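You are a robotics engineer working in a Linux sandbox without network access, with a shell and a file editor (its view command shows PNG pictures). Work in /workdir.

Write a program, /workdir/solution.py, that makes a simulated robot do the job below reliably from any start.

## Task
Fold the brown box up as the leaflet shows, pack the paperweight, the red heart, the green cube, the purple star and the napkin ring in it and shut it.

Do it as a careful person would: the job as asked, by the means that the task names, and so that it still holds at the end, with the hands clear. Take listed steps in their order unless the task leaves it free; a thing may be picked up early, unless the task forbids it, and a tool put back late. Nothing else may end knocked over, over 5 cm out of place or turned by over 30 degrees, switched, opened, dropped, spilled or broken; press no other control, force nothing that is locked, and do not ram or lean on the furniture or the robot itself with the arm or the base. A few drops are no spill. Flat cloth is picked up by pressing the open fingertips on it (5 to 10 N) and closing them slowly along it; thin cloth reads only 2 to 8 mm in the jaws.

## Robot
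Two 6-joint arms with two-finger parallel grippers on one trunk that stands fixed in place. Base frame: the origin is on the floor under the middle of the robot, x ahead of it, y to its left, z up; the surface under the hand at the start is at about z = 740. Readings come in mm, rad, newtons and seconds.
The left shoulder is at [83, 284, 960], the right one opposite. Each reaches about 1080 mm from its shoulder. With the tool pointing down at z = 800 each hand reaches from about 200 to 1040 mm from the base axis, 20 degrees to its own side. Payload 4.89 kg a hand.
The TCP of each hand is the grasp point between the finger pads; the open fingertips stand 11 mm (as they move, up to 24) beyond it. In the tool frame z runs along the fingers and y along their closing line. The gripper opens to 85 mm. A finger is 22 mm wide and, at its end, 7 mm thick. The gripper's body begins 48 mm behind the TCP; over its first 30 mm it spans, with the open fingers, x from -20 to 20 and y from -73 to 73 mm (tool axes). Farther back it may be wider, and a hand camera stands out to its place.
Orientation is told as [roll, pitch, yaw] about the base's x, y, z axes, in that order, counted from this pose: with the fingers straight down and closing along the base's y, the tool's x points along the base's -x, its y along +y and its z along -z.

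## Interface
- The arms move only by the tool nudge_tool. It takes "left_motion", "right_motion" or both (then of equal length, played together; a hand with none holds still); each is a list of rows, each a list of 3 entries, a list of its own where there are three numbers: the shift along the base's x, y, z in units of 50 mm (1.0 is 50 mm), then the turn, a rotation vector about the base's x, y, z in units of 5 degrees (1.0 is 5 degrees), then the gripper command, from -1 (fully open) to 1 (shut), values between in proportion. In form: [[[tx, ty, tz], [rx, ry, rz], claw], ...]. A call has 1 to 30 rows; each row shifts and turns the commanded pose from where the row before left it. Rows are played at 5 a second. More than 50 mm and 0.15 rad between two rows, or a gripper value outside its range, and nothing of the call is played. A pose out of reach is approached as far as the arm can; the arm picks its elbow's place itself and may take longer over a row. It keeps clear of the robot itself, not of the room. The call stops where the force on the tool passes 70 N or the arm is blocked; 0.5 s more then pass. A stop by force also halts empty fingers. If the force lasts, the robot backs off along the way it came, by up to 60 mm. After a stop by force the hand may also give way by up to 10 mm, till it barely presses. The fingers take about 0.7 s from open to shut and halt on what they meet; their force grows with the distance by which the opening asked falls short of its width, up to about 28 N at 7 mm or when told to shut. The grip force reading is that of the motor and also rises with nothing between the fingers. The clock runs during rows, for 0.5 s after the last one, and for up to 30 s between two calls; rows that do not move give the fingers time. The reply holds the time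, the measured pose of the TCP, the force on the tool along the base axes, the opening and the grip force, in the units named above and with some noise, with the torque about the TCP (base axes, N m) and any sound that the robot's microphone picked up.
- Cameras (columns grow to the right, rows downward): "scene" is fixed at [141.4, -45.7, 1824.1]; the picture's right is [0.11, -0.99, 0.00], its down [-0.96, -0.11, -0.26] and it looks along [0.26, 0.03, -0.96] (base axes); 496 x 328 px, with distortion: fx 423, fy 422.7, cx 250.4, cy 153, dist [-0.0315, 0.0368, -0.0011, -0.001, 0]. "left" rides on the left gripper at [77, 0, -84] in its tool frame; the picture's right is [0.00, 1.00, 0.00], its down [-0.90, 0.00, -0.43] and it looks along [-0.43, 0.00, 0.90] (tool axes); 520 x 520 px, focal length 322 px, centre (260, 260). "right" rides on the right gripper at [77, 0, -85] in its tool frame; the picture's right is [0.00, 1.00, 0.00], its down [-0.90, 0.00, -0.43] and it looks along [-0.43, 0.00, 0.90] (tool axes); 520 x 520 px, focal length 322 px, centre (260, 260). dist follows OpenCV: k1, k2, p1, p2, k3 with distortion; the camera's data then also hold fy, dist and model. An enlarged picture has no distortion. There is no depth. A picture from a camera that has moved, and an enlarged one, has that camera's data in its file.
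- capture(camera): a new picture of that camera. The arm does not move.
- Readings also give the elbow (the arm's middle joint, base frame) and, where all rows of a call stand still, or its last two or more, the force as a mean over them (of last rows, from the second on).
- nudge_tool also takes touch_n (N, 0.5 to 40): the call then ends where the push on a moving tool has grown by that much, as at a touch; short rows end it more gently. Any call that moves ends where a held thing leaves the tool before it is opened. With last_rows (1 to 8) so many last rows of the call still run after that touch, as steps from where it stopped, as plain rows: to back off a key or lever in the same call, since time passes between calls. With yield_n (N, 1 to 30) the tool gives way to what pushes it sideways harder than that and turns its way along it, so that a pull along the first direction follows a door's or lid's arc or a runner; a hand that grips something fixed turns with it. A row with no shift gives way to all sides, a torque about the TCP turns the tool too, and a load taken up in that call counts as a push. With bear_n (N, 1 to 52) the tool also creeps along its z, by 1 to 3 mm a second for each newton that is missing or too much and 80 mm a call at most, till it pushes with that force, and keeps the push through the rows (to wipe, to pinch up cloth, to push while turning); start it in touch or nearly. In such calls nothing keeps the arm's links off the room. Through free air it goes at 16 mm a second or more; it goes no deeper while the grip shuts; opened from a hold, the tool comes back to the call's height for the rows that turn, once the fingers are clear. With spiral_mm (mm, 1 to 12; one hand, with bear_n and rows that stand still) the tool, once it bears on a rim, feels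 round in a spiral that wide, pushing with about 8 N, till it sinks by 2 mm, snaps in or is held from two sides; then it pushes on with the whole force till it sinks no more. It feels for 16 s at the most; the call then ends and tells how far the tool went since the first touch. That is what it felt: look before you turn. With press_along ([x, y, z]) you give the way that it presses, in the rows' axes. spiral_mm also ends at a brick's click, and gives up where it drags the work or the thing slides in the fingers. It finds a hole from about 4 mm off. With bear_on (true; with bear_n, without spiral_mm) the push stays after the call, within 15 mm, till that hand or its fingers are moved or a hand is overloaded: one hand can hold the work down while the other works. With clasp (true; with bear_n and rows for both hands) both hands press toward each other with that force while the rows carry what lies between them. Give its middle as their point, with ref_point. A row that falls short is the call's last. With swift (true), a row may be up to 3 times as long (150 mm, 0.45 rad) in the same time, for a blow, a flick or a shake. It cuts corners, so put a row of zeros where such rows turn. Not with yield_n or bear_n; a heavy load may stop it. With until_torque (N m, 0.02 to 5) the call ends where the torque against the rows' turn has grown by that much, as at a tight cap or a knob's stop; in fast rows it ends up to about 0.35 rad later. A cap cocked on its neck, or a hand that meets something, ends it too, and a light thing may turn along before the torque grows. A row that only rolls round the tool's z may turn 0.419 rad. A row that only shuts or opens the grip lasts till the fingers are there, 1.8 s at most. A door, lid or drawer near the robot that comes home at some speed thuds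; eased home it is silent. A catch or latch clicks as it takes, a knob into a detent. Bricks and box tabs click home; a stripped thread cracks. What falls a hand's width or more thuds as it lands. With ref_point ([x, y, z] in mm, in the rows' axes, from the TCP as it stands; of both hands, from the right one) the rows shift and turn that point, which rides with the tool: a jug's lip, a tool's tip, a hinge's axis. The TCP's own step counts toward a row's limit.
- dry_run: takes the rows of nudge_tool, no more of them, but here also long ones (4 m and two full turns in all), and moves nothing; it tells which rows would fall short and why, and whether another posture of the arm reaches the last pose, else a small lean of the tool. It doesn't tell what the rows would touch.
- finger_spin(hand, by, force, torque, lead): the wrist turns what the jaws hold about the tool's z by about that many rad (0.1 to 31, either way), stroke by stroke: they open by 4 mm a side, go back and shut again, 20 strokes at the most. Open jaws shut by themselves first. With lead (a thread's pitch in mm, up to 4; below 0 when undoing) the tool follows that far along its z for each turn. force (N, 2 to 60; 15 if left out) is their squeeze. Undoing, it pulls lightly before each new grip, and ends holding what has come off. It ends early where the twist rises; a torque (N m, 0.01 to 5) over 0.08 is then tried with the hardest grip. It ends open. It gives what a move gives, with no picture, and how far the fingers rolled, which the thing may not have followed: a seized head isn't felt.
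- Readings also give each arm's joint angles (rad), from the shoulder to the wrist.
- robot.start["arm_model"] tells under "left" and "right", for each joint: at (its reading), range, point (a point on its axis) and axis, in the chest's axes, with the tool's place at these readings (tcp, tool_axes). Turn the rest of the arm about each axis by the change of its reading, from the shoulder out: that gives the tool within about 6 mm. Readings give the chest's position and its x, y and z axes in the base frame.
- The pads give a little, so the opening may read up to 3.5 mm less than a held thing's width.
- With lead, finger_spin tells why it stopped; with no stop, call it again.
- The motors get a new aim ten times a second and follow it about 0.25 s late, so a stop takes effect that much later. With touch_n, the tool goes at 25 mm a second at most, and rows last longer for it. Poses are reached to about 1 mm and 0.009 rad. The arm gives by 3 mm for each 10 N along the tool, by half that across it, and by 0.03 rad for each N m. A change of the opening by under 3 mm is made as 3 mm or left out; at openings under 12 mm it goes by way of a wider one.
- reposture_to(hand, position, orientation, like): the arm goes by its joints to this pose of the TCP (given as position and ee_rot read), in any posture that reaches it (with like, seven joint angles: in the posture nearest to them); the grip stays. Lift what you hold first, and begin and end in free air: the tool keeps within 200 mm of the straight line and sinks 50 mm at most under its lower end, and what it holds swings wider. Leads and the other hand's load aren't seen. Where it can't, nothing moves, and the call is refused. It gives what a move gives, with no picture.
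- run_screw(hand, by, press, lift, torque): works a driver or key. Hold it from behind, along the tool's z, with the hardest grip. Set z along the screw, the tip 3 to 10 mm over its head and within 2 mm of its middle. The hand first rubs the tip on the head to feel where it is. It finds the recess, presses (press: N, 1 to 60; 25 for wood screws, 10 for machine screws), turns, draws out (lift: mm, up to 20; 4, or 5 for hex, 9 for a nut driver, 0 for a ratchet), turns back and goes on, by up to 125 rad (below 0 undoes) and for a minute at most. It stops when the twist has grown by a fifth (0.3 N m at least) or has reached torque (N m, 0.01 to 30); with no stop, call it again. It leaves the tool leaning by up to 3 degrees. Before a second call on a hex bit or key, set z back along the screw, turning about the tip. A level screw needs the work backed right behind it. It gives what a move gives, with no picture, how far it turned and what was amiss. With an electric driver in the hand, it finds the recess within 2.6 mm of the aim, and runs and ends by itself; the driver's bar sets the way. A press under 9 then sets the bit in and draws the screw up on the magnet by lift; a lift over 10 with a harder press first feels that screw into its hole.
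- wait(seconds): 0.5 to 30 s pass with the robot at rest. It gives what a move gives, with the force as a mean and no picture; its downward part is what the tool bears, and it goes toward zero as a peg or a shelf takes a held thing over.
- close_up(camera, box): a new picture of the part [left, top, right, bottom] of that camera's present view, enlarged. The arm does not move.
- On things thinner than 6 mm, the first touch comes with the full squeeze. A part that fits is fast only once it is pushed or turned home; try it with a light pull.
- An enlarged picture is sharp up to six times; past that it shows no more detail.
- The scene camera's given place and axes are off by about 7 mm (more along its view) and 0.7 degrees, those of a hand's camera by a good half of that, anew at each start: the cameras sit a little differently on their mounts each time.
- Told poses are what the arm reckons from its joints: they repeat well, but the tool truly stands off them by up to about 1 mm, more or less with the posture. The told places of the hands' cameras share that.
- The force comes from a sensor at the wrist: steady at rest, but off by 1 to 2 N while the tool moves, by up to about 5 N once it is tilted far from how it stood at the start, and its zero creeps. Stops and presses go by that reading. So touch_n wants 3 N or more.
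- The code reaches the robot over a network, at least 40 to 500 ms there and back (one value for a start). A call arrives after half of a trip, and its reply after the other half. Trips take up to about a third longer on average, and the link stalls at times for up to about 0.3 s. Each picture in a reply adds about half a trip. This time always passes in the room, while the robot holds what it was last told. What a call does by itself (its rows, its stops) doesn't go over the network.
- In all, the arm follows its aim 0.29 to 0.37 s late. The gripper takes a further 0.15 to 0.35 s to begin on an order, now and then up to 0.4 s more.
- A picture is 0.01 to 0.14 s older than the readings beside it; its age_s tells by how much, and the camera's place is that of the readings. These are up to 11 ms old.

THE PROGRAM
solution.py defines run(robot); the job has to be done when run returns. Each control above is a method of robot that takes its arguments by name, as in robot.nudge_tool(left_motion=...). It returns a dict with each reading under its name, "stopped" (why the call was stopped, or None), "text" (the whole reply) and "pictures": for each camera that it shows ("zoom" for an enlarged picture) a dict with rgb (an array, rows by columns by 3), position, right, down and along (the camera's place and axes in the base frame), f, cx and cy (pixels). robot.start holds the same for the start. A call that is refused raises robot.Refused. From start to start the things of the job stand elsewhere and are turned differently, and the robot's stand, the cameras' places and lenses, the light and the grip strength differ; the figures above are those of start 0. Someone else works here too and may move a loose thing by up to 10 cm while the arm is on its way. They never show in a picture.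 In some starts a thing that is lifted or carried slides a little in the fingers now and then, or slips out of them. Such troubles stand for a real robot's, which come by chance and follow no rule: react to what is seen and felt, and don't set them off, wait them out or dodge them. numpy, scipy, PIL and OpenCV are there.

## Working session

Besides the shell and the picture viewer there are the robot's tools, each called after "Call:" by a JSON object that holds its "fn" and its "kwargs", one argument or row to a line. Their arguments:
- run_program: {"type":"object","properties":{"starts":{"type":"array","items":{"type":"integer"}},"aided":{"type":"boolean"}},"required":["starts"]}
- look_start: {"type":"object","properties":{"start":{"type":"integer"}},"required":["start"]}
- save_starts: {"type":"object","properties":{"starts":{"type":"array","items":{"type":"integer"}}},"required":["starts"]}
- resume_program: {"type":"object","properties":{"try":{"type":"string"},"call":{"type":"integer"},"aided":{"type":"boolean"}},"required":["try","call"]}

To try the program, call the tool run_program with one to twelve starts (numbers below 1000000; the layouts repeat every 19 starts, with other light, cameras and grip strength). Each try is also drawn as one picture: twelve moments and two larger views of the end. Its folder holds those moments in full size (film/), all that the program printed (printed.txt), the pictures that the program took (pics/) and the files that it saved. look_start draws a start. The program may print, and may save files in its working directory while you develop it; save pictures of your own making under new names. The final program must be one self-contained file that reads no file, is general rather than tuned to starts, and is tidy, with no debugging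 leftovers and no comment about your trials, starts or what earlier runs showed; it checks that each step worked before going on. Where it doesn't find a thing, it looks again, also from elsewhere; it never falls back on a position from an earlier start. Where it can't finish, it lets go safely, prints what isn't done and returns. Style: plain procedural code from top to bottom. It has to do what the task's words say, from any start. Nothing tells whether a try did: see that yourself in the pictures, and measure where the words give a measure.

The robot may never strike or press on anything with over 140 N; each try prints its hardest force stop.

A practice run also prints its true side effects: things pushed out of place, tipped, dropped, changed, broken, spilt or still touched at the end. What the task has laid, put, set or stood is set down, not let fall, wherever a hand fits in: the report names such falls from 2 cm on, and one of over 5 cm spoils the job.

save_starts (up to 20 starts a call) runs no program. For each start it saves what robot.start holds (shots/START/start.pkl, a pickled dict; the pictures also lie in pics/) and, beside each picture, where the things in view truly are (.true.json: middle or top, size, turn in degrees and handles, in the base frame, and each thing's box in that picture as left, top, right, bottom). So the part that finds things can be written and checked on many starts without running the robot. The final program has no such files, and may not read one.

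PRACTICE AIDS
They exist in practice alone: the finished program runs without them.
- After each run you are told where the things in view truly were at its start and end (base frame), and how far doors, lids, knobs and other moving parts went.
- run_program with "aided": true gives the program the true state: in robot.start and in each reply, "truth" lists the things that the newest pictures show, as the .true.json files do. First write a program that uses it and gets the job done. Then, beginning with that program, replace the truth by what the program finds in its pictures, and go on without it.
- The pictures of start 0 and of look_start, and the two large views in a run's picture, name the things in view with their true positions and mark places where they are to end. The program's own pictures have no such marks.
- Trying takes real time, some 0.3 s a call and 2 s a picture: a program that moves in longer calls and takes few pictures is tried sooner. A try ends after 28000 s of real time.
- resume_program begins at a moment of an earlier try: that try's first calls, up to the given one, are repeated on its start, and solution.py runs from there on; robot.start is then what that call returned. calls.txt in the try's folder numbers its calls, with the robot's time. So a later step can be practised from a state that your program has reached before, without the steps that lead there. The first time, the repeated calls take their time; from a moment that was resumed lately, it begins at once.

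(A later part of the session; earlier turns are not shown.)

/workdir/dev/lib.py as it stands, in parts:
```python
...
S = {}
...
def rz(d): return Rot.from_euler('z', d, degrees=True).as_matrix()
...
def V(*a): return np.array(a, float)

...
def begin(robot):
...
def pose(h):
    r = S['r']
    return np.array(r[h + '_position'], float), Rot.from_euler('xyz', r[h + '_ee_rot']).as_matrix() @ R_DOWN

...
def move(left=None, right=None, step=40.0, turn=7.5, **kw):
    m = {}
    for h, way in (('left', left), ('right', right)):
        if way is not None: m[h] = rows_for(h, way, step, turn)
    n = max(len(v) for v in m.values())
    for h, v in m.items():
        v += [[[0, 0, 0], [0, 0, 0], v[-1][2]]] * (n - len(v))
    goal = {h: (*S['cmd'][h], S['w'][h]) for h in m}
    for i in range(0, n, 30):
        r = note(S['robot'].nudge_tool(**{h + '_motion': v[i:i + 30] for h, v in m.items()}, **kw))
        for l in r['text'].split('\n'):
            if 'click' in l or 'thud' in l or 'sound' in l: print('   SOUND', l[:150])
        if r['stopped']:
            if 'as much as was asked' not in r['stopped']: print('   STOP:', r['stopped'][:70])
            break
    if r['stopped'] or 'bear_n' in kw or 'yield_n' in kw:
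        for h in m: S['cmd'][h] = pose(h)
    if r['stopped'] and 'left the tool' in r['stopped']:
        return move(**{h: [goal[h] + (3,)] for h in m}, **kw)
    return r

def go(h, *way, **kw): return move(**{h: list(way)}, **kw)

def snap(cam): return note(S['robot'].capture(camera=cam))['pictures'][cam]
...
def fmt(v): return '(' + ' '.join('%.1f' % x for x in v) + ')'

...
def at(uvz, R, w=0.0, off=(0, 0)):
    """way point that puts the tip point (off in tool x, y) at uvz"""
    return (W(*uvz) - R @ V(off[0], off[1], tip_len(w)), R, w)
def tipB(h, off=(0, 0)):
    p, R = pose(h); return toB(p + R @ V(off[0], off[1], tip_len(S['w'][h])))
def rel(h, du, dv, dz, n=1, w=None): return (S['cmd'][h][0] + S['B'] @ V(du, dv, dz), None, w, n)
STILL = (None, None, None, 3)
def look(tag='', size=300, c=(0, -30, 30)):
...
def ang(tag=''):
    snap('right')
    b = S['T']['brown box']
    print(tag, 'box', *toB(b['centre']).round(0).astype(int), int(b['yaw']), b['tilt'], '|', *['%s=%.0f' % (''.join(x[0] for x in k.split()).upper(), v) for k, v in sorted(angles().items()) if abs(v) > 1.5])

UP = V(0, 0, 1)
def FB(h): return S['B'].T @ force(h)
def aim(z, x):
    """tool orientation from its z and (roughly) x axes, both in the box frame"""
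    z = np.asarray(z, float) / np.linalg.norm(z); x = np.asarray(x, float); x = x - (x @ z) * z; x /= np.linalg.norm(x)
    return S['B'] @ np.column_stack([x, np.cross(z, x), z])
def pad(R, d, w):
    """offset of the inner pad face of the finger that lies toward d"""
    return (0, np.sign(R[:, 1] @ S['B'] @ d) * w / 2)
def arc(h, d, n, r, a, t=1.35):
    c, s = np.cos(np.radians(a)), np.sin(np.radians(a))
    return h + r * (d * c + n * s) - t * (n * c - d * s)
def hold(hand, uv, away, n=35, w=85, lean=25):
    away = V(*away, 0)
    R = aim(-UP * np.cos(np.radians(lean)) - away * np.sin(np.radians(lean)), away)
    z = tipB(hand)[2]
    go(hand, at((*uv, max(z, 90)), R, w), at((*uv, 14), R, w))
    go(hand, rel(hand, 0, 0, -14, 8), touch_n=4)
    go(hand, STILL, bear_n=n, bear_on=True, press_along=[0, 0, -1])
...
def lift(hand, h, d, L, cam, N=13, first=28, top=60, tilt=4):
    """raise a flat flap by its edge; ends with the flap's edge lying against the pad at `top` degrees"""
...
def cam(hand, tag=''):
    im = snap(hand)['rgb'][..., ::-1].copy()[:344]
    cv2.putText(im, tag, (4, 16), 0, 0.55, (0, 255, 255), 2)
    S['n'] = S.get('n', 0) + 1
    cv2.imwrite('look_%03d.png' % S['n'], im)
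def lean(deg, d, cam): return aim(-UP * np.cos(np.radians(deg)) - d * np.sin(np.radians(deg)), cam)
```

```bash
cd /workdir; grep -n "wait" runs/020_start3/calls.txt | tail -3; sed -n 165,175p runs/020_start3/calls.txt
cat >> dev/lib.py <<'E'

def true_frame2():
    snap('right'); t = S['T']
    b = V(*t['brown box']['centre']); l = V(*t['brown box lid']['centre'])
    th = np.degrees(np.arctan2(*(b - l)[1::-1])) - 90
    S['o'] = V(b[0], b[1], 740); S['B'] = rz(th)
E
cat > dev/e6.py <<'E'

def run(robot):
    begin(robot); true_frame2()
    for s in (1,):
        d = V(s, 0, 0); h = V(s * 82, -255, 1.35)
        R, off = lift('right', h, d, 44.5, V(0, -1, 0))
        way = [at(arc(h, d, UP, 36, a), R, 85, off) for a in np.linspace(85, 158, 8)]
        go('right', *way); S['robot'].wait(seconds=5); ang('held ' + fmt(FB('right')))
        go('right', *way[::-2], at(h + d * 20 + UP * 45, R, 85, off), at(h + d * 20 + UP * 80, R, 85, off)); ang('free')
    true_frame2()
    d = V(0, -1, 0); h = V(0, -317.7, 1.35); c = V(1, 0, 0)
    go('right', at((0, -330, 100), lean(4, d, c), 85))
    R, off = lift('right', h, d, 43.8, c)
    way = [at(arc(h, d, UP, 36, a), R, 85, off) for a in np.linspace(85, 110, 3)]
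    go('right', *way); S['robot'].wait(seconds=5); ang('held ' + fmt(FB('right')))
    go('right', *way[::-1], at(h + d * 40 + UP * 30, R, 85, off), at(h + d * 40 + UP * 80, R, 85, off)); ang('free')
    look(c=(0, -150, 30), size=400)
E
cat dev/lib.py dev/e6.py > solution.py
```

```text
60:60 142.1 s wait
85:85 187.6 s wait
163:163 317.9 s wait
165 320.6 s nudge_tool
166 320.9 s capture
167 323.4 s nudge_tool
168 325.3 s nudge_tool
169 327.7 s nudge_tool
170 329.5 s nudge_tool
171 331.2 s nudge_tool
172 333.0 s nudge_tool
173 334.8 s nudge_tool
174 336.6 s nudge_tool
175 338.4 s nudge_tool
```

Call:
{"fn": "resume_program", "kwargs": {
  "try": "020_start3",
  "call": 166,
  "aided": true
}}

```text
start 3: the program crashed; ended at 433 s after 63 calls; force stops 0; side effects: box lid is still touched; picture: runs/021_start3/film.png
truly, at the start (base frame, mm): brown box middle [436.0, -164.0, 741.0], turned -172.0 degrees; paperweight middle [517.0, 177.0, 757.0], turned 46.0 degrees; brown box inside top [436.0, -166.0, 743.0], turned -172.0 degrees; red heart middle [433.0, 152.0, 757.0], turned 57.0 degrees; green cube middle [453.0, 238.0, 762.0], turned 68.0 degrees; purple star middle [366.0, 214.0, 757.0], turned 79.0 degrees; napkin ring middle [389.0, 299.0, 759.0], turned 90.0 degrees; teal t-shirt middle [707.0, 518.0, 786.0], its own corners (two of the hem, then the upper outer ends) [[712.0, 546.0, 786.0], [614.0, 508.0, 741.0], [690.0, 544.0, 741.0], [780.0, 399.0, 741.0]], the middle of its top edge [695.0, 489.0, 747.0], 12% lying open; brown box left side middle [548.0, -149.0, 741.0], turned to 0.0 degrees (shut 90.0, open 0.0); brown box left back ear middle [564.0, -265.0, 741.0], turned to 0.0 degrees (shut 90.0, open 0.0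); brown box back wall middle [452.0, -281.0, 741.0], turned to -0.0 degrees (shut 90.0, open 0.0); brown box left front ear middle [532.0, -32.0, 741.0], turned to -0.0 degrees (shut 90.0, open 0.0); box leaflet middle [791.0, -82.0, 873.0], turned -93.0 degrees; brown box front wall middle [420.0, -47.0, 741.0], turned to -0.0 degrees (shut 90.0, open 0.0); brown box wall top middle [415.0, -18.0, 741.0], turned to -0.0 degrees (shut 90.0, open 0.0); brown box right side middle [324.0, -180.0, 741.0], turned to 0.0 degrees (shut 90.0, open 0.0)
truly, at the end (base frame, mm): brown box middle [442.0, -165.0, 742.0], turned -171.0 degrees; paperweight middle [517.0, 177.0, 757.0], turned 46.0 degrees; brown box inside top [442.0, -167.0, 743.0], turned -171.0 degrees; green cube middle [453.0, 238.0, 762.0], turned 68.0 degrees; brown box back wall middle [461.0, -282.0, 741.0], turned to -0.2 degrees (shut 90.0, open 0.0); brown box lid flap middle [497.0, -500.0, 742.0], turned to 0.0 degrees (shut 90.0, open 0.0); brown box lid middle [479.0, -393.0, 741.0], turned to 0.2 degrees (shut 90.0, open 0.0); brown box left lid wing middle [561.0, -384.0, 762.0], turned to 88.9 degrees (shut 90.0, open 0.0); brown box right back ear middle [399.0, -258.0, 768.0], turned to 97.3 degrees (shut 90.0, open 0.0); brown box left back ear middle [513.0, -240.0, 768.0], turned to 96.7 degrees (shut 90.0, open 0.0); brown box right lid wing middle [398.0, -410.0, 762.0], turned to 87.7 degrees (shut 90.0, open 0.0); brown box right side middle [356.0, -179.0, 768.0], turned to 89.1 degrees (shut 90.0, open 0.0); brown box left side middle [528.0, -151.0, 768.0], turned to 89.1 degrees (shut 90.0, open 0.0); brown box inner wall middle [429.0, -82.0, 769.0], turned to 91.6 degrees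 (shut 90.0, open 0.0); brown box wall top middle [428.0, -78.0, 795.0], turned to 87.6 degrees (shut 90.0, open 0.0); brown box front wall middle [427.0, -74.0, 768.0], turned to 89.5 degrees (shut 90.0, open 0.0)
truly, parts that move: brown box left side turns from 90 (shut) to 0 (open) degrees: 0 at the start, 0 to 89.2 on the way, 89.1 at the end; brown box left back ear turns from 90 (shut) to 0 (open) degrees: 0 at the start, 0 to 96.8 on the way, 96.7 at the end; brown box back wall turns from 90 (shut) to 0 (open) degrees: -0 at the start, -0.2 to -0 on the way, -0.2 at the end; brown box left front ear turns from 90 (shut) to 0 (open) degrees: -0 at the start, -0 to 89.6 on the way, 89.6 at the end; brown box front wall turns from 90 (shut) to 0 (open) degrees: -0 at the start, -0 to 89.5 on the way, 89.5 at the end; brown box wall top turns from 90 (shut) to 0 (open) degrees: -0 at the start, -0 to 88 on the way, 87.6 at the end; brown box right side turns from 90 (shut) to 0 (open) degrees: 0 at the start, 0 to 89.2 on the way, 89.1 at the end; brown box right front ear turns from 90 (shut) to 0 (open) degrees: 89.6 at the start, 89.6 to 89.6 on the way, 89.6 at the end
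hook (123.8 -256.7 0.5) (14.2 -3.5 0.3) -> (113.2 -255.3 21.6) (0.2 0.6 0.3)  box 1 0 2 -171 0 | IW=91 LBE=97 LLW=7 LS=89 RBE=97 RLW=88 RS=89 WT=88
hook (122.7 -255.3 0.4) (10.0 -0.1 1.9) -> (99.6 -255.4 35.6) (6.7 1.3 3.1)  box 1 0 2 -171 0 | IW=91 LBE=97 LLW=63 LS=89 RBE=97 RLW=88 RS=89 WT=88
held (1.0 0.9 5.0) box 1 0 2 -171 0 | IW=91 LBE=97 LLW=151 LS=89 RBE=97 RLW=88 RS=89 WT=88
free box 1 0 2 -171 0 | IW=91 LBE=97 LLW=89 LS=89 RBE=97 RLW=88 RS=89 WT=88
hook (2.7 -296.8 2.9) (0.4 -2.8 4.2) -> (2.3 -290.3 23.0) (0.3 0.4 0.0)  box 0 0 2 -171 0 | IW=92 LBE=97 LLW=89 LS=89 RBE=97 RLW=88 RS=89 WT=88
hook (2.4 -300.6 2.8) (0.5 -2.6 5.1) -> (1.9 -277.5 34.2) (0.1 -0.0 -0.3)  box 0 0 2 -171 0 | IW=92 LBE=97 LLW=89 LS=89 RBE=97 RLW=88 RS=89 WT=88
hook (2.8 -297.1 2.8) (-0.1 -3.0 5.4) -> (1.5 -291.2 22.4) (0.5 0.2 -0.1)  box 0 0 2 -171 0 | IW=92 LBE=97 LLW=89 LS=89 RBE=97 RLW=88 RS=89 WT=88
hook (2.5 -301.7 2.6) (-0.7 -3.6 7.2) -> (2.0 -278.7 34.9) (0.2 -0.2 0.3)  box 0 0 2 -171 0 | IW=92 LBE=97 LLW=89 LS=89 RBE=97 RLW=88 RS=89 WT=88
Traceback (most recent call last):
  File "solution.py", line 216, in run
    R, off = lift('right', h, d, 43.8, c)
             ~~~~^^^^^^^^^^^^^^^^^^^^^^^^
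  File "solution.py", line 170, in lift
    raise RuntimeError('hook')
RuntimeError: hook
```

```bash
cd /workdir; sed -n 180,196p runs/021_start3/calls.txt; ls runs/021_start3/pics | head -30
```

```text
180 344.9 s capture
181 347.7 s nudge_tool
182 353.6 s wait
183 354.0 s capture
184 356.3 s nudge_tool
185 356.6 s capture
186 357.2 s capture
187 359.9 s nudge_tool
188 361.7 s nudge_tool
189 363.1 s nudge_tool
190 365.5 s nudge_tool
191 367.3 s nudge_tool
192 369.1 s nudge_tool
193 370.9 s nudge_tool
194 372.7 s nudge_tool
195 374.4 s nudge_tool
196 376.2 s nudge_tool
205_right.json
205_right.png
207_right.json
207_right.png
215_right.json
215_right.png
221_right.json
221_right.png
224_right.json
224_right.png
227_right.json
227_right.png
228_right.json
228_right.png
241_right.json
241_right.png
251_right.json
251_right.png
262_right.json
262_right.png
273_right.json
273_right.png
```

View /workdir/runs/021_start3/film.png

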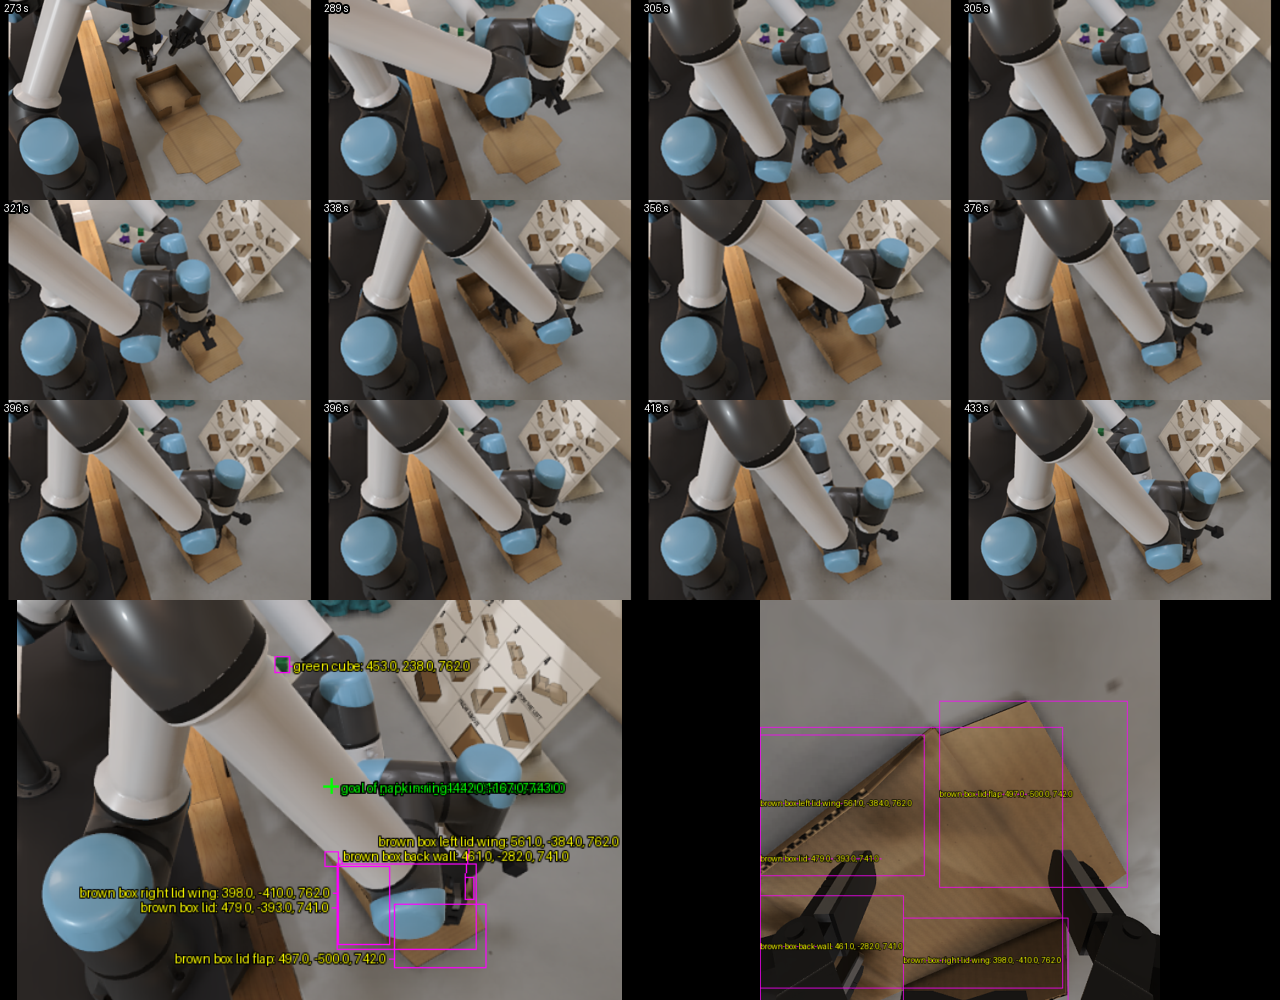

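```bash
cd /workdir; python3 - <<'E'
import pickle,pprint
s=pickle.load(open('shots/3/start.pkl','rb'))
pprint.pprint(s['arm_model'],width=200)
for k,v in s.items():
    if k not in('arm_model','pictures','text','truth'): print(k,v)
print(s['text'])
E
cat runs/021_start3/pics/273_right.json
```

```text
{'left': {'at': [-0.23318, 0.20857, 0.0, 1.50744, 1.71723, 1.5708, -0.23353],
          'axis': [[0.0, 0.0, -1.0], [-0.2311, 0.9729, 0.0], [0.0, 0.0, 0.0], [-0.2311, 0.9729, 0.0], [0.2311, -0.9729, 0.0], [0.9729, 0.2311, 0.0013], [-0.0012, -0.0003, 1.0]],
          'point': [[60.0, 420.0, 0.0], [91.9, 285.7, 0.0], [91.9, 285.7, 0.0], [147.2, 433.5, 415.8], [524.6, 523.2, 359.1], [554.0, 399.6, 359.1], [651.4, 422.8, 259.2]],
          'range': [[-2.96706, 2.96706], [-1.65806, 1.95477], [0.0, 0.0], [0.03491, 2.86234], [-1.15192, 4.76475], [-2.96706, 2.96706], [-3.05433, 3.05433]],
          'slides': [False, False, False, False, False, False, False],
          'tcp': [651.5, 422.8, 117.2],
          'tool_axes': [[-1.0, 0.0003, -0.0012], [0.0003, 1.0, 0.0003], [0.0012, 0.0003, -1.0]]},
 'right': {'at': [0.23038, 0.07487, 0.0, 1.67045, 1.7462, 1.57045, 0.23003],
           'axis': [[0.0, 0.0, 1.0], [-0.2284, 0.9736, 0.0], [0.0, 0.0, 0.0], [-0.2284, 0.9736, 0.0], [0.2284, -0.9736, 0.0], [-0.9736, -0.2284, -0.0009], [0.0008, 0.0006, -1.0]],
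           'point': [[60.0, -420.0, 0.0], [28.5, -285.6, 0.0], [28.5, -285.6, 0.0], [89.4, -405.9, 423.8], [465.2, -317.7, 355.7], [436.2, -194.1, 355.7], [533.6, -171.2, 255.8]],
           'range': [[-2.96706, 2.96706], [-1.65806, 1.95477], [0.0, 0.0], [0.03491, 2.86234], [-1.15192, 4.76475], [-2.96706, 2.96706], [-3.05433, 3.05433]],
           'slides': [False, False, False, False, False, False, False],
           'tcp': [533.8, -171.1, 113.8],
           'tool_axes': [[-1.0, -0.0004, -0.0008], [-0.0004, 1.0, 0.0006], [0.0008, 0.0006, -1.0]]}}
stopped None
time 0.0
left_position [651.6, 422.8, 1077.2]
left_ee_rot [0.0, -0.002, 0.0]
left_ft_force [0.0, 0.0, 0.0]
left_torque [0.0, 0.0, 0.0]
left_width 85.3
left_gripper_force 0.2
left_joint angles [-0.234, 0.208, 0.0, 1.508, 1.717, 1.571, -0.234]
left_elbow [147.1, 434.1, 1375.9]
right_position [533.7, -171.1, 1073.7]
right_ee_rot [0.0, 0.0, 0.0]
right_ft_force [0.0, 0.0, 0.0]
right_torque [0.0, 0.0, 0.0]
right_width 85.3
right_gripper_force 0.1
right_joint angles [0.23, 0.075, 0.0, 1.67, 1.747, 1.571, 0.23]
right_elbow [89.1, -406.0, 1384.1]
chest position [0.1, 0.0, 960.1]
chest axes [[1.0, 0.0, 0.0], [0.0, 1.0, 0.0], [0.0, 0.0, 1.0]]
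time: 0.0
left_position: [651.6, 422.8, 1077.2]
left_ee_rot: [0.0, -0.002, 0.0]
left_ft_force: [0.0, 0.0, 0.0]
left_torque: [0.0, 0.0, 0.0]
left_width: 85.3
left_gripper_force: 0.2
left_joint angles: [-0.234, 0.208, 0.0, 1.508, 1.717, 1.571, -0.234]
left_elbow: [147.1, 434.1, 1375.9]
right_position: [533.7, -171.1, 1073.7]
right_ee_rot: [0.0, 0.0, 0.0]
right_ft_force: [0.0, 0.0, 0.0]
right_torque: [0.0, 0.0, 0.0]
right_width: 85.3
right_gripper_force: 0.1
right_joint angles: [0.23, 0.075, 0.0, 1.67, 1.747, 1.571, 0.23]
right_elbow: [89.1, -406.0, 1384.1]
chest position: [0.1, 0.0, 960.1]
chest axes: [[1.0, 0.0, 0.0], [0.0, 1.0, 0.0], [0.0, 0.0, 1.0]]
{"position": [577.8, -438.0, 869.7], "right": [-0.4473, -0.8943, -0.0108], "down": [-0.8003, 0.3949, 0.4511], "along": [-0.3992, 0.2104, -0.8924], "f": 321.8, "cx": 260.0, "cy": 260.0, "age_s": 0.026}
```

```bash
cd /workdir
python3 - <<'E'
s=open('dev/lib.py').read()
s=s.replace("""    if r['stopped'] or 'bear_n' in kw or 'yield_n' in kw:
""","""    for h in m:
        e = np.linalg.norm(pose(h)[0] - S['cmd'][h][0]); a = np.degrees(Rot.from_matrix(pose(h)[1] @ S['cmd'][h][1].T).magnitude())
        if not r['stopped'] and (e > 20 or a > 5): print('   SHORT', h, round(e), round(a), r['text'][-300:].replace('\\n', ' ') if 0 else '')
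    if r['stopped'] or 'bear_n' in kw or 'yield_n' in kw:
""")
open('dev/lib.py','w').write(s)
E
cat > dev/e6.py <<'E'

def run(robot):
    begin(robot); true_frame2()
    d = V(0, -1, 0); h = V(0, -317.7, 1.35); c = V(-1, 0, 0)
    go('right', at((0, -330, 100), lean(4, d, c), 85))
    R, off = lift('right', h, d, 43.8, c)
    way = [at(arc(h, d, UP, 36, a), R, 85, off) for a in np.linspace(85, 110, 3)]
    go('right', *way); S['robot'].wait(seconds=5); ang('held ' + fmt(FB('right')))
    go('right', *way[::-1], at(h + d * 40 + UP * 30, R, 85, off), at(h + d * 40 + UP * 80, R, 85, off)); ang('free')
    S['w']['left'] = 30; S['cmd']['left'] = pose('left')
    go('left', rel('left', 0, 0, 15), rel('left', 0, 0, 100))
    hold('left', (0, 30), (0, 1), 30, w=30)
    true_frame2()
    look(c=(0, -150, 30), size=400)
E
cat dev/lib.py dev/e6.py > solution.py
```

```text
(no output)
```

Call:
{"fn": "resume_program", "kwargs": {
  "try": "021_start3",
  "call": 185,
  "aided": true
}}

```text
start 3: the program ran to its end; ended at 402 s after 26 calls; force stops 0; side effects: box is still touched; picture: runs/022_start3/film.png
truly, at the start (base frame, mm): brown box middle [436.0, -164.0, 741.0], turned -172.0 degrees; paperweight middle [517.0, 177.0, 757.0], turned 46.0 degrees; brown box inside top [436.0, -166.0, 743.0], turned -172.0 degrees; red heart middle [433.0, 152.0, 757.0], turned 57.0 degrees; green cube middle [453.0, 238.0, 762.0], turned 68.0 degrees; purple star middle [366.0, 214.0, 757.0], turned 79.0 degrees; napkin ring middle [389.0, 299.0, 759.0], turned 90.0 degrees; teal t-shirt middle [707.0, 518.0, 786.0], its own corners (two of the hem, then the upper outer ends) [[712.0, 546.0, 786.0], [614.0, 508.0, 741.0], [690.0, 544.0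, 741.0], [780.0, 399.0, 741.0]], the middle of its top edge [695.0, 489.0, 747.0], 12% lying open; brown box left side middle [548.0, -149.0, 741.0], turned to 0.0 degrees (shut 90.0, open 0.0); brown box left back ear middle [564.0, -265.0, 741.0], turned to 0.0 degrees (shut 90.0, open 0.0); brown box back wall middle [452.0, -281.0, 741.0], turned to -0.0 degrees (shut 90.0, open 0.0); brown box left front ear middle [532.0, -32.0, 741.0], turned to -0.0 degrees (shut 90.0, open 0.0); box leaflet middle [791.0, -82.0, 873.0], turned -93.0 degrees; brown box front wall middle [420.0, -47.0, 741.0], turned to -0.0 degrees (shut 90.0, open 0.0); brown box wall top middle [415.0, -18.0, 741.0], turned to -0.0 degrees (shut 90.0, open 0.0); brown box right side middle [324.0, -180.0, 741.0], turned to 0.0 degrees (shut 90.0, open 0.0)
truly, at the end (base frame, mm): brown box middle [441.0, -164.0, 741.0], turned -171.0 degrees; red heart middle [433.0, 152.0, 757.0], turned 57.0 degrees; purple star middle [366.0, 214.0, 757.0], turned 79.0 degrees; brown box inner wall middle [428.0, -81.0, 769.0], turned to 91.5 degrees (shut 90.0, open 0.0); brown box wall top middle [427.0, -77.0, 795.0], turned to 87.7 degrees (shut 90.0, open 0.0); brown box lid flap middle [494.0, -488.0, 761.0], turned to 62.3 degrees (shut 90.0, open 0.0); brown box left side middle [527.0, -150.0, 768.0], turned to 89.1 degrees (shut 90.0, open 0.0); brown box lid middle [479.0, -393.0, 741.0], turned to -0.0 degrees (shut 90.0, open 0.0); brown box right lid wing middle [397.0, -409.0, 762.0], turned to 87.8 degrees (shut 90.0, open 0.0); brown box left lid wing middle [560.0, -383.0, 762.0], turned to 88.9 degrees (shut 90.0, open 0.0); brown box left back ear middle [512.0, -239.0, 768.0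], turned to 96.7 degrees (shut 90.0, open 0.0); brown box right back ear middle [398.0, -257.0, 768.0], turned to 97.4 degrees (shut 90.0, open 0.0); brown box back wall middle [460.0, -281.0, 741.0], turned to 0.0 degrees (shut 90.0, open 0.0); small carrying board middle [427.0, 211.0, 744.0], turned 46.0 degrees; box leaflet middle [791.0, -82.0, 873.0], turned -93.0 degrees
truly, parts that move: brown box left side turns from 90 (shut) to 0 (open) degrees: 0 at the start, 0 to 89.1 on the way, 89.1 at the end; brown box left back ear turns from 90 (shut) to 0 (open) degrees: 0 at the start, 0 to 96.7 on the way, 96.7 at the end; brown box back wall turns from 90 (shut) to 0 (open) degrees: -0 at the start, -0.2 to -0 on the way, 0 at the end; brown box left front ear turns from 90 (shut) to 0 (open) degrees: -0 at the start, -0 to -0 on the way, -0 at the end; brown box front wall turns from 90 (shut) to 0 (open) degrees: -0 at the start, -0 to -0 on the way, -0 at the end; brown box wall top turns from 90 (shut) to 0 (open) degrees: -0 at the start, -0 to 87.7 on the way, 87.7 at the end; brown box right side turns from 90 (shut) to 0 (open) degrees: 0 at the start, 0 to 89.1 on the way, 89.1 at the end; brown box right lid wing turns from 90 (shut) to 0 (open) degrees: 87.8 at the start, 87.8 to 87.8 on the way, 87.8 at the end
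hook (-0.5 -361.8 -0.0) (-2.4 -15.0 2.1) -> (-0.4 -355.6 21.9) (0.1 -10.3 2.2)  box 0 0 2 -171 0 | LBE=97 LLW=89 LF=30 RBE=97 RLW=88
hook (0.0 -360.7 0.1) (0.2 -10.0 3.7) -> (-0.4 -336.6 33.3) (0.8 -3.7 2.0)  box 0 0 2 -171 0 | LBE=97 LLW=89 LF=65 RBE=97 RLW=88
held (-0.1 -2.2 1.4) box 0 0 2 -171 0 | LBE=97 LLW=89 LF=108 RBE=97 RLW=88
free box 0 0 2 -171 0 | LBE=97 LLW=89 LF=62 RBE=97 RLW=88
   STOP: stopped in row 4 (left hand): the held thing left the tool; the comman
```

```bash
cd /workdir; wc -l runs/022_start3/calls.txt; cat >> dev/lib.py <<'E'

def dire(e): return V(0, -np.cos(np.radians(e)), np.sin(np.radians(e)))
def lidpt(bw, e, s, d=0.0, u=0.0): return V(u, -91.5, 1.35) + 53.2 * dire(bw) + s * dire(e) + d * dire(e + 90)
def press(hand, p, away, n, lean_deg=35, cam=None):
    R = lean(lean_deg, away, away if cam is None else cam)
    go(hand, at(V(p[0], p[1], max(tipB(hand)[2], p[2] + 40)), R, 0), at(p + UP * 10, R, 0))
    go(hand, rel(hand, 0, 0, -14, 8), touch_n=4)
    go(hand, STILL, bear_n=n, bear_on=True, press_along=[0, 0, -1])
E
cat > dev/e7.py <<'E'

def run(robot):
    begin(robot); true_frame2()
    S['w']['left'] = 30; S['cmd']['left'] = pose('left')
    go('left', rel('left', 0, 0, 15), rel('left', 0, 0, 100))
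    press('left', V(60, 91, 56), V(0, 1, 0), 25, 45)
    c = V(-1, 0, 0)
    def grip(bw, e, w, r=18): 
        return at(lidpt(bw, e, 173) + r * dire(e + 62), aim(-dire(e + 62), c), w)
    go('right', grip(0, 0, 20, 70), grip(0, 0, 20), grip(0, 0, 0), STILL)
    go('right', *[grip(b, b * 1.3, 0) for b in (10, 20, 30, 40, 48)]); ang(fmt(FB('right')))
    R = aim(-UP, c); off = pad(R, V(0, -1, 0), 85)
    q = lidpt(48, 62, 173, -1.35)
    go('right', at(q + V(0, 0, 15), R, 20, pad(R, V(0, -1, 0), 20)), at(q + V(0, 0, -20), R, 85, off)); ang(fmt(FB('right')))
    go('right', at(lidpt(65, 85, 173, -1.35) + V(0, 0, -20), R, 85, off)); ang(fmt(FB('right')))
    for bw, e, s in ((80, 105, 145), (88, 120, 130), (90, 135, 120), (90, 143, 112), (90, 150, 105), (90, 157, 97), (90, 162, 90), (90, 166, 88), (90, 170, 87)):
        go('right', at(lidpt(bw, e, s, -1.35), R, 85, off) + (3,), STILL); ang('%d ' % e + fmt(FB('right')))
    cam('right'); cam('left'); look()
    go('right', rel('right', 0, 0, 30), at((0, 60, 130), R, 0), at((0, 60, 90), R, 0)); ang('free')
    go('right', at((0, 60, 56), R, 0), touch_n=15); ang(fmt(tipB('right')) + fmt(FB('right')))
    robot.wait(seconds=5)
    go('right', rel('right', 0, 0, 100)); ang('free')
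    S['cmd']['left'] = pose('left'); go('left', rel('left', 0, 0, 100))
    for k in range(3): robot.wait(seconds=10); ang('later')
    cam('right'); cam('left'); look()
E
cat dev/lib.py dev/e7.py > solution.py
```

```text
211 runs/022_start3/calls.txt
```

Call:
{"fn": "resume_program", "kwargs": {
  "try": "022_start3",
  "call": 211,
  "aided": true
}}

```text
start 3: the program ran to its end; ended at 502 s after 52 calls; force stops 0; side effects: none; picture: runs/023_start3/film.png
truly, at the start (base frame, mm): brown box middle [436.0, -164.0, 741.0], turned -172.0 degrees; paperweight middle [517.0, 177.0, 757.0], turned 46.0 degrees; brown box inside top [436.0, -166.0, 743.0], turned -172.0 degrees; red heart middle [433.0, 152.0, 757.0], turned 57.0 degrees; green cube middle [453.0, 238.0, 762.0], turned 68.0 degrees; purple star middle [366.0, 214.0, 757.0], turned 79.0 degrees; napkin ring middle [389.0, 299.0, 759.0], turned 90.0 degrees; teal t-shirt middle [707.0, 518.0, 786.0], its own corners (two of the hem, then the upper outer ends) [[712.0, 546.0, 786.0], [614.0, 508.0, 741.0], [690.0, 544.0, 741.0], [780.0, 399.0, 741.0]], the middle of its top edge [695.0, 489.0, 747.0], 12% lying open; brown box left side middle [548.0, -149.0, 741.0], turned to 0.0 degrees (shut 90.0, open 0.0); brown box left back ear middle [564.0, -265.0, 741.0], turned to 0.0 degrees (shut 90.0, open 0.0); brown box back wall middle [452.0, -281.0, 741.0], turned to -0.0 degrees (shut 90.0, open 0.0); brown box left front ear middle [532.0, -32.0, 741.0], turned to -0.0 degrees (shut 90.0, open 0.0); box leaflet middle [791.0, -82.0, 873.0], turned -93.0 degrees; brown box front wall middle [420.0, -47.0, 741.0], turned to -0.0 degrees (shut 90.0, open 0.0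); brown box wall top middle [415.0, -18.0, 741.0], turned to -0.0 degrees (shut 90.0, open 0.0); brown box right side middle [324.0, -180.0, 741.0], turned to 0.0 degrees (shut 90.0, open 0.0)
truly, at the end (base frame, mm): brown box middle [439.0, -175.0, 742.0], turned -173.0 degrees; paperweight middle [517.0, 177.0, 757.0], turned 46.0 degrees; brown box inside top [439.0, -177.0, 743.0], turned -173.0 degrees; red heart middle [433.0, 152.0, 757.0], turned 57.0 degrees; green cube middle [453.0, 238.0, 762.0], turned 68.0 degrees; purple star middle [366.0, 214.0, 757.0], turned 79.0 degrees; napkin ring middle [389.0, 299.0, 759.0], turned 90.0 degrees; brown box wall top middle [428.0, -87.0, 795.0], turned to 86.9 degrees (shut 90.0, open 0.0); brown box left front ear middle [485.0, -80.0, 768.0], turned to 89.6 degrees (shut 90.0, open 0.0); brown box front wall middle [428.0, -84.0, 768.0], turned to 89.5 degrees (shut 90.0, open 0.0); brown box inner wall middle [428.0, -91.0, 769.0], turned to 92.3 degrees (shut 90.0, open 0.0); brown box right front ear middle [371.0, -94.0, 768.0], turned to 89.6 degrees (shut 90.0, open 0.0); brown box left side middle [525.0, -164.0, 768.0], turned to 89.1 degrees (shut 90.0, open 0.0); brown box right side middle [353.0, -186.0, 768.0], turned to 89.1 degrees (shut 90.0, open 0.0); brown box right back ear middle [392.0, -266.0, 769.0], turned to 97.2 degrees (shut 90.0, open 0.0); brown box left back ear middle [507.0, -252.0, 769.0], turned to 96.5 degrees (shut 90.0, open 0.0)
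truly, parts that move: brown box left side turns from 90 (shut) to 0 (open) degrees: 0 at the start, 0 to 89.1 on the way, 89.1 at the end; brown box left back ear turns from 90 (shut) to 0 (open) degrees: 0 at the start, 0 to 96.7 on the way, 96.5 at the end; brown box back wall turns from 90 (shut) to 0 (open) degrees: -0 at the start, -0.3 to 15 on the way, -0.3 at the end; brown box left front ear turns from 90 (shut) to 0 (open) degrees: -0 at the start, -0 to 89.6 on the way, 89.6 at the end; brown box front wall turns from 90 (shut) to 0 (open) degrees: -0 at the start, -0 to 89.5 on the way, 89.5 at the end; brown box wall top turns from 90 (shut) to 0 (open) degrees: -0 at the start, -0 to 87.8 on the way, 86.9 at the end; brown box right side turns from 90 (shut) to 0 (open) degrees: 0 at the start, 0 to 89.1 on the way, 89.1 at the end; brown box left lid wing turns from 90 (shut) to 0 (open) degrees: 89 at the start, 88.9 to 89 on the way, 88.9 at the end
   STOP: stopped in row 4 (left hand): the held thing left the tool; the comman
(-0.0 -1.3 1.0) box -1 -11 9 -171 4 | BW=15 IW=92 LBE=96 LLW=89 LS=89 L=53 LF=52 RBE=97 RLW=88 RS=89 WT=87
(0.3 -0.0 0.4) box -4 -11 2 -173 0 | IW=92 LBE=96 LLW=89 LS=89 L=14 LF=62 RBE=97 RLW=88 RS=89 WT=87
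(0.5 0.2 0.1) box -4 -11 2 -173 0 | FW=90 IW=92 LBE=96 LLW=89 LS=89 L=14 LF=62 RBE=97 RFE=90 RLW=88 RS=89 WT=87
105 (0.2 -0.3 0.1) box -4 -11 2 -173 0 | FW=90 IW=92 LBE=96 LLW=89 LS=89 L=14 LF=62 RBE=97 RFE=90 RLW=88 RS=89 WT=87
120 (0.3 0.0 0.6) box -4 -11 2 -173 0 | FW=90 IW=92 LBE=96 LLW=89 LS=89 L=14 RBE=97 RFE=90 RLW=88 RS=89 WT=87
135 (0.2 0.3 0.6) box -4 -11 2 -173 0 | FW=90 IW=92 LBE=96 LLW=89 LS=89 L=14 RBE=97 RFE=90 RLW=88 RS=89 WT=87
143 (0.3 -0.0 0.9) box -4 -11 2 -173 0 | FW=90 IW=92 LBE=96 LLW=89 LS=89 L=14 LF=62 RBE=97 RFE=90 RLW=88 RS=89 WT=87
150 (-0.1 0.4 0.9) box -4 -11 2 -173 0 | FW=90 IW=92 LBE=96 LLW=89 LS=89 L=14 LF=62 RBE=97 RFE=90 RLW=88 RS=89 WT=87
157 (0.4 0.3 0.6) box -4 -11 2 -173 0 | FW=90 IW=92 LBE=96 LLW=89 LS=89 L=14 LF=62 RBE=97 RFE=90 RLW=88 RS=89 WT=87
162 (0.6 0.5 0.9) box -4 -11 2 -173 0 | FW=90 IW=92 LBE=96 LLW=89 LS=89 L=14 LF=62 RBE=97 RFE=90 RLW=88 RS=89 WT=87
166 (0.1 0.3 0.4) box -4 -11 2 -173 0 | FW=90 IW=92 LBE=96 LLW=89 LS=89 L=14 LF=62 RBE=97 RFE=90 RLW=88 RS=89 WT=87
170 (0.5 0.0 0.9) box -4 -11 2 -173 0 | FW=90 IW=92 LBE=96 LLW=89 LS=89 L=14 LF=62 RBE=97 RFE=90 RLW=88 RS=89 WT=87
free box -4 -11 2 -173 0 | FW=90 IW=92 LBE=96 LLW=89 LS=89 L=14 RBE=97 RFE=90 RLW=88 RS=89 WT=87
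(-0.4 60.0 56.9)(0.1 0.6 0.4) box -4 -11 2 -173 0 | FW=90 IW=92 LBE=96 LLW=89 LS=89 L=14 RBE=97 RFE=90 RLW=88 RS=89 WT=87
free box -4 -11 2 -173 0 | FW=90 IW=92 LBE=96 LLW=89 LS=89 L=14 RBE=97 RFE=90 RLW=88 RS=89 WT=87
later box -4 -11 2 -173 0 | FW=90 IW=92 LBE=96 LLW=89 LS=89 RBE=97 RFE=90 RLW=88 RS=89 WT=87
later box -4 -11 2 -173 0 | FW=90 IW=92 LBE=96 LLW=89 LS=89 RBE=97 RFE=90 RLW=88 RS=89 WT=87
later box -4 -11 2 -173 0 | FW=90 IW=92 LBE=96 LLW=89 LS=89 RBE=97 RFE=90 RLW=88 RS=89 WT=87
```

```bash
cd /workdir; cat > dev/e7.py <<'E'

def run(robot):
    begin(robot); true_frame2()
    S['w']['left'] = 30
    c = V(-1, 0, 0)
    def grip(bw, e, w, r=18): 
        return at(lidpt(bw, e, 173) + r * dire(e + 62), aim(-dire(e + 62), c), w)
    go('right', grip(0, 0, 20, 70), grip(0, 0, 20), grip(0, 0, 0), STILL)
    for b in (10, 20, 30, 40, 48):
        go('right', grip(b, b * 1.3, 0)); ang(fmt(FB('right')))
    R = aim(-UP, c); off = pad(R, V(0, -1, 0), 85)
    q = lidpt(48, 62, 173, -1.35)
    go('right', (None, None, 30, 2), STILL); ang(fmt(FB('right')))
    go('right', at(q + V(0, 0, -20), R, 60, pad(R, V(0, -1, 0), 60)), at(q + V(0, 0, -20), R, 85, off)); ang(fmt(FB('right')))
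    go('right', at(lidpt(65, 85, 173, -1.35) + V(0, 0, -20), R, 85, off)); ang(fmt(FB('right')))
    for bw, e, s in ((80, 105, 145), (88, 120, 130)):
        go('right', at(lidpt(bw, e, s, -1.35), R, 85, off) + (3,), STILL); ang('%d ' % e + fmt(FB('right')))
    cam('right'); cam('left'); look()
E
cat dev/lib.py dev/e7.py > solution.py
```

```text
(no output)
```

Call:
{"fn": "resume_program", "kwargs": {
  "try": "022_start3",
  "call": 211,
  "aided": true
}}

```text
start 3: the program ran to its end; ended at 432 s after 26 calls; force stops 0; side effects: box is still touched; picture: runs/024_start3/film.png
truly, at the start (base frame, mm): brown box middle [436.0, -164.0, 741.0], turned -172.0 degrees; paperweight middle [517.0, 177.0, 757.0], turned 46.0 degrees; brown box inside top [436.0, -166.0, 743.0], turned -172.0 degrees; red heart middle [433.0, 152.0, 757.0], turned 57.0 degrees; green cube middle [453.0, 238.0, 762.0], turned 68.0 degrees; purple star middle [366.0, 214.0, 757.0], turned 79.0 degrees; napkin ring middle [389.0, 299.0, 759.0], turned 90.0 degrees; teal t-shirt middle [707.0, 518.0, 786.0], its own corners (two of the hem, then the upper outer ends) [[712.0, 546.0, 786.0], [614.0, 508.0, 741.0], [690.0, 544.0, 741.0], [780.0, 399.0, 741.0]], the middle of its top edge [695.0, 489.0, 747.0], 12% lying open; brown box left side middle [548.0, -149.0, 741.0], turned to 0.0 degrees (shut 90.0, open 0.0); brown box left back ear middle [564.0, -265.0, 741.0], turned to 0.0 degrees (shut 90.0, open 0.0); brown box back wall middle [452.0, -281.0, 741.0], turned to -0.0 degrees (shut 90.0, open 0.0); brown box left front ear middle [532.0, -32.0, 741.0], turned to -0.0 degrees (shut 90.0, open 0.0); box leaflet middle [791.0, -82.0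, 873.0], turned -93.0 degrees; brown box front wall middle [420.0, -47.0, 741.0], turned to -0.0 degrees (shut 90.0, open 0.0); brown box wall top middle [415.0, -18.0, 741.0], turned to -0.0 degrees (shut 90.0, open 0.0); brown box right side middle [324.0, -180.0, 741.0], turned to 0.0 degrees (shut 90.0, open 0.0)
truly, at the end (base frame, mm): brown box middle [442.0, -165.0, 741.0], turned -171.0 degrees; brown box inside top [442.0, -167.0, 743.0], turned -171.0 degrees; red heart middle [433.0, 152.0, 757.0], turned 57.0 degrees; purple star middle [366.0, 214.0, 757.0], turned 79.0 degrees; brown box inner wall middle [428.0, -81.0, 769.0], turned to 91.6 degrees (shut 90.0, open 0.0); brown box front wall middle [427.0, -74.0, 768.0], turned to 89.5 degrees (shut 90.0, open 0.0); brown box wall top middle [428.0, -78.0, 795.0], turned to 87.6 degrees (shut 90.0, open 0.0); brown box right front ear middle [371.0, -87.0, 768.0], turned to 89.6 degrees (shut 90.0, open 0.0); brown box left side middle [527.0, -151.0, 768.0], turned to 89.1 degrees (shut 90.0, open 0.0); brown box right side middle [356.0, -179.0, 768.0], turned to 89.1 degrees (shut 90.0, open 0.0); brown box left back ear middle [512.0, -239.0, 768.0], turned to 96.7 degrees (shut 90.0, open 0.0); brown box right back ear middle [398.0, -258.0, 768.0], turned to 97.3 degrees (shut 90.0, open 0.0); brown box back wall middle [460.0, -282.0, 744.0], turned to 6.5 degrees (shut 90.0, open 0.0); brown box lid middle [478.0, -392.0, 760.0], turned to 1.7 degrees (shut 90.0, open 0.0); brown box left lid wing middle [560.0, -379.0, 781.0], turned to 88.9 degrees (shut 90.0, open 0.0); brown box right lid wing middle [397.0, -406.0, 781.0], turned to 87.7 degrees (shut 90.0, open 0.0)
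truly, parts that move: brown box left side turns from 90 (shut) to 0 (open) degrees: 0 at the start, 0 to 89.1 on the way, 89.1 at the end; brown box left back ear turns from 90 (shut) to 0 (open) degrees: 0 at the start, 0 to 96.7 on the way, 96.7 at the end; brown box back wall turns from 90 (shut) to 0 (open) degrees: -0 at the start, -0 to 46.1 on the way, 6.5 at the end; brown box left front ear turns from 90 (shut) to 0 (open) degrees: -0 at the start, -0 to -0 on the way, -0 at the end; brown box front wall turns from 90 (shut) to 0 (open) degrees: -0 at the start, -0 to 89.5 on the way, 89.5 at the end; brown box wall top turns from 90 (shut) to 0 (open) degrees: -0 at the start, -0 to 87.7 on the way, 87.6 at the end; brown box right side turns from 90 (shut) to 0 (open) degrees: 0 at the start, 0 to 89.1 on the way, 89.1 at the end; brown box inner wall turns from 90 (shut) to 0 (open) degrees: 91.5 at the start, 91.5 to 91.6 on the way, 91.6 at the end
(1.7 -2.0 -0.2) box 0 0 1 -171 0 | BW=7 FW=90 IW=92 LBE=97 LLW=89 LS=89 L=7 LF=61 RBE=97 RLW=88 RS=89 WT=88
(0.2 -1.8 0.1) box 0 0 1 -171 0 | BW=15 FW=90 IW=92 LBE=97 LLW=89 LS=89 L=13 LF=60 RBE=97 RLW=88 RS=89 WT=88
(1.1 -0.7 -0.3) box 0 -1 1 -171 0 | BW=24 FW=90 IW=92 LBE=97 LLW=89 LS=89 L=17 LF=60 RBE=97 RLW=88 RS=89 WT=88
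(0.2 -1.2 0.7) box 0 -1 1 -171 0 | BW=36 FW=90 IW=92 LBE=97 LLW=89 LS=89 L=17 LF=61 RBE=97 RLW=88 RS=89 WT=88
(0.8 -1.2 0.5) box 0 -1 1 -171 0 | BW=46 FW=90 IW=92 LBE=97 LLW=89 LS=89 L=17 LF=61 RBE=97 RLW=88 RS=89 WT=88
(-0.2 -0.7 0.9) box 0 -1 1 -171 0 | BW=6 FW=90 IW=92 LBE=97 LLW=89 LS=89 L=2 LF=62 RBE=97 RLW=88 RS=89 WT=88
(0.0 0.3 0.5) box 0 -1 1 -171 0 | BW=6 FW=90 IW=92 LBE=97 LLW=89 LS=89 L=2 LF=62 RBE=97 RLW=88 RS=89 WT=88
(0.4 0.2 0.1) box 1 -1 1 -171 0 | BW=6 FW=90 IW=92 LBE=97 LLW=89 LS=89 L=2 RBE=97 RFE=90 RLW=88 RS=89 WT=88
105 (0.2 -0.2 0.2) box 1 -1 1 -171 0 | BW=6 FW=90 IW=92 LBE=97 LLW=89 LS=89 L=2 RBE=97 RFE=90 RLW=88 RS=89 WT=88
120 (0.1 -0.0 0.6) box 1 -1 1 -171 0 | BW=6 FW=90 IW=92 LBE=97 LLW=89 LS=89 L=2 RBE=97 RFE=90 RLW=88 RS=89 WT=88
```

```bash
cd /workdir
wc -l runs/024_start3/calls.txt; cat > dev/e7.py <<'E'

def run(robot):
    begin(robot); true_frame2()
    S['w']['left'] = 30
    c = V(-1, 0, 0); b = V(0, -1, 0)
    def peg(bw, e, s, ln, d=-3): 
        R = lean(ln, b, c)
        return at(lidpt(bw, e, s, d), R, 85, pad(R, b, 85))
    R = lean(30, b, c); off = pad(R, b, 85)
    go('right', at((0, -345, 150), R, 85, off), at((0, -335, 12), R, 85, off), at((0, -305, 12), R, 85, off)); ang(fmt(FB('right')))
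    for bw, e in ((15, 20), (30, 42), (45, 60)):
        go('right', at(lidpt(bw, e, 173, -1.35) + V(0, 12, -20), R, 85, off) + (5,)); ang(fmt(FB('right')))
    for bw, e, s, ln in ((65, 85, 150, 15), (80, 105, 145, 0), (88, 120, 130, 0)):
        go('right', peg(bw, e, s, ln, -1.35) + (3,), STILL); ang('%d ' % e + fmt(FB('right')))
    cam('right'); cam('left'); look()
E
cat dev/lib.py dev/e7.py > solution.py
```

```text
237 runs/024_start3/calls.txt
```

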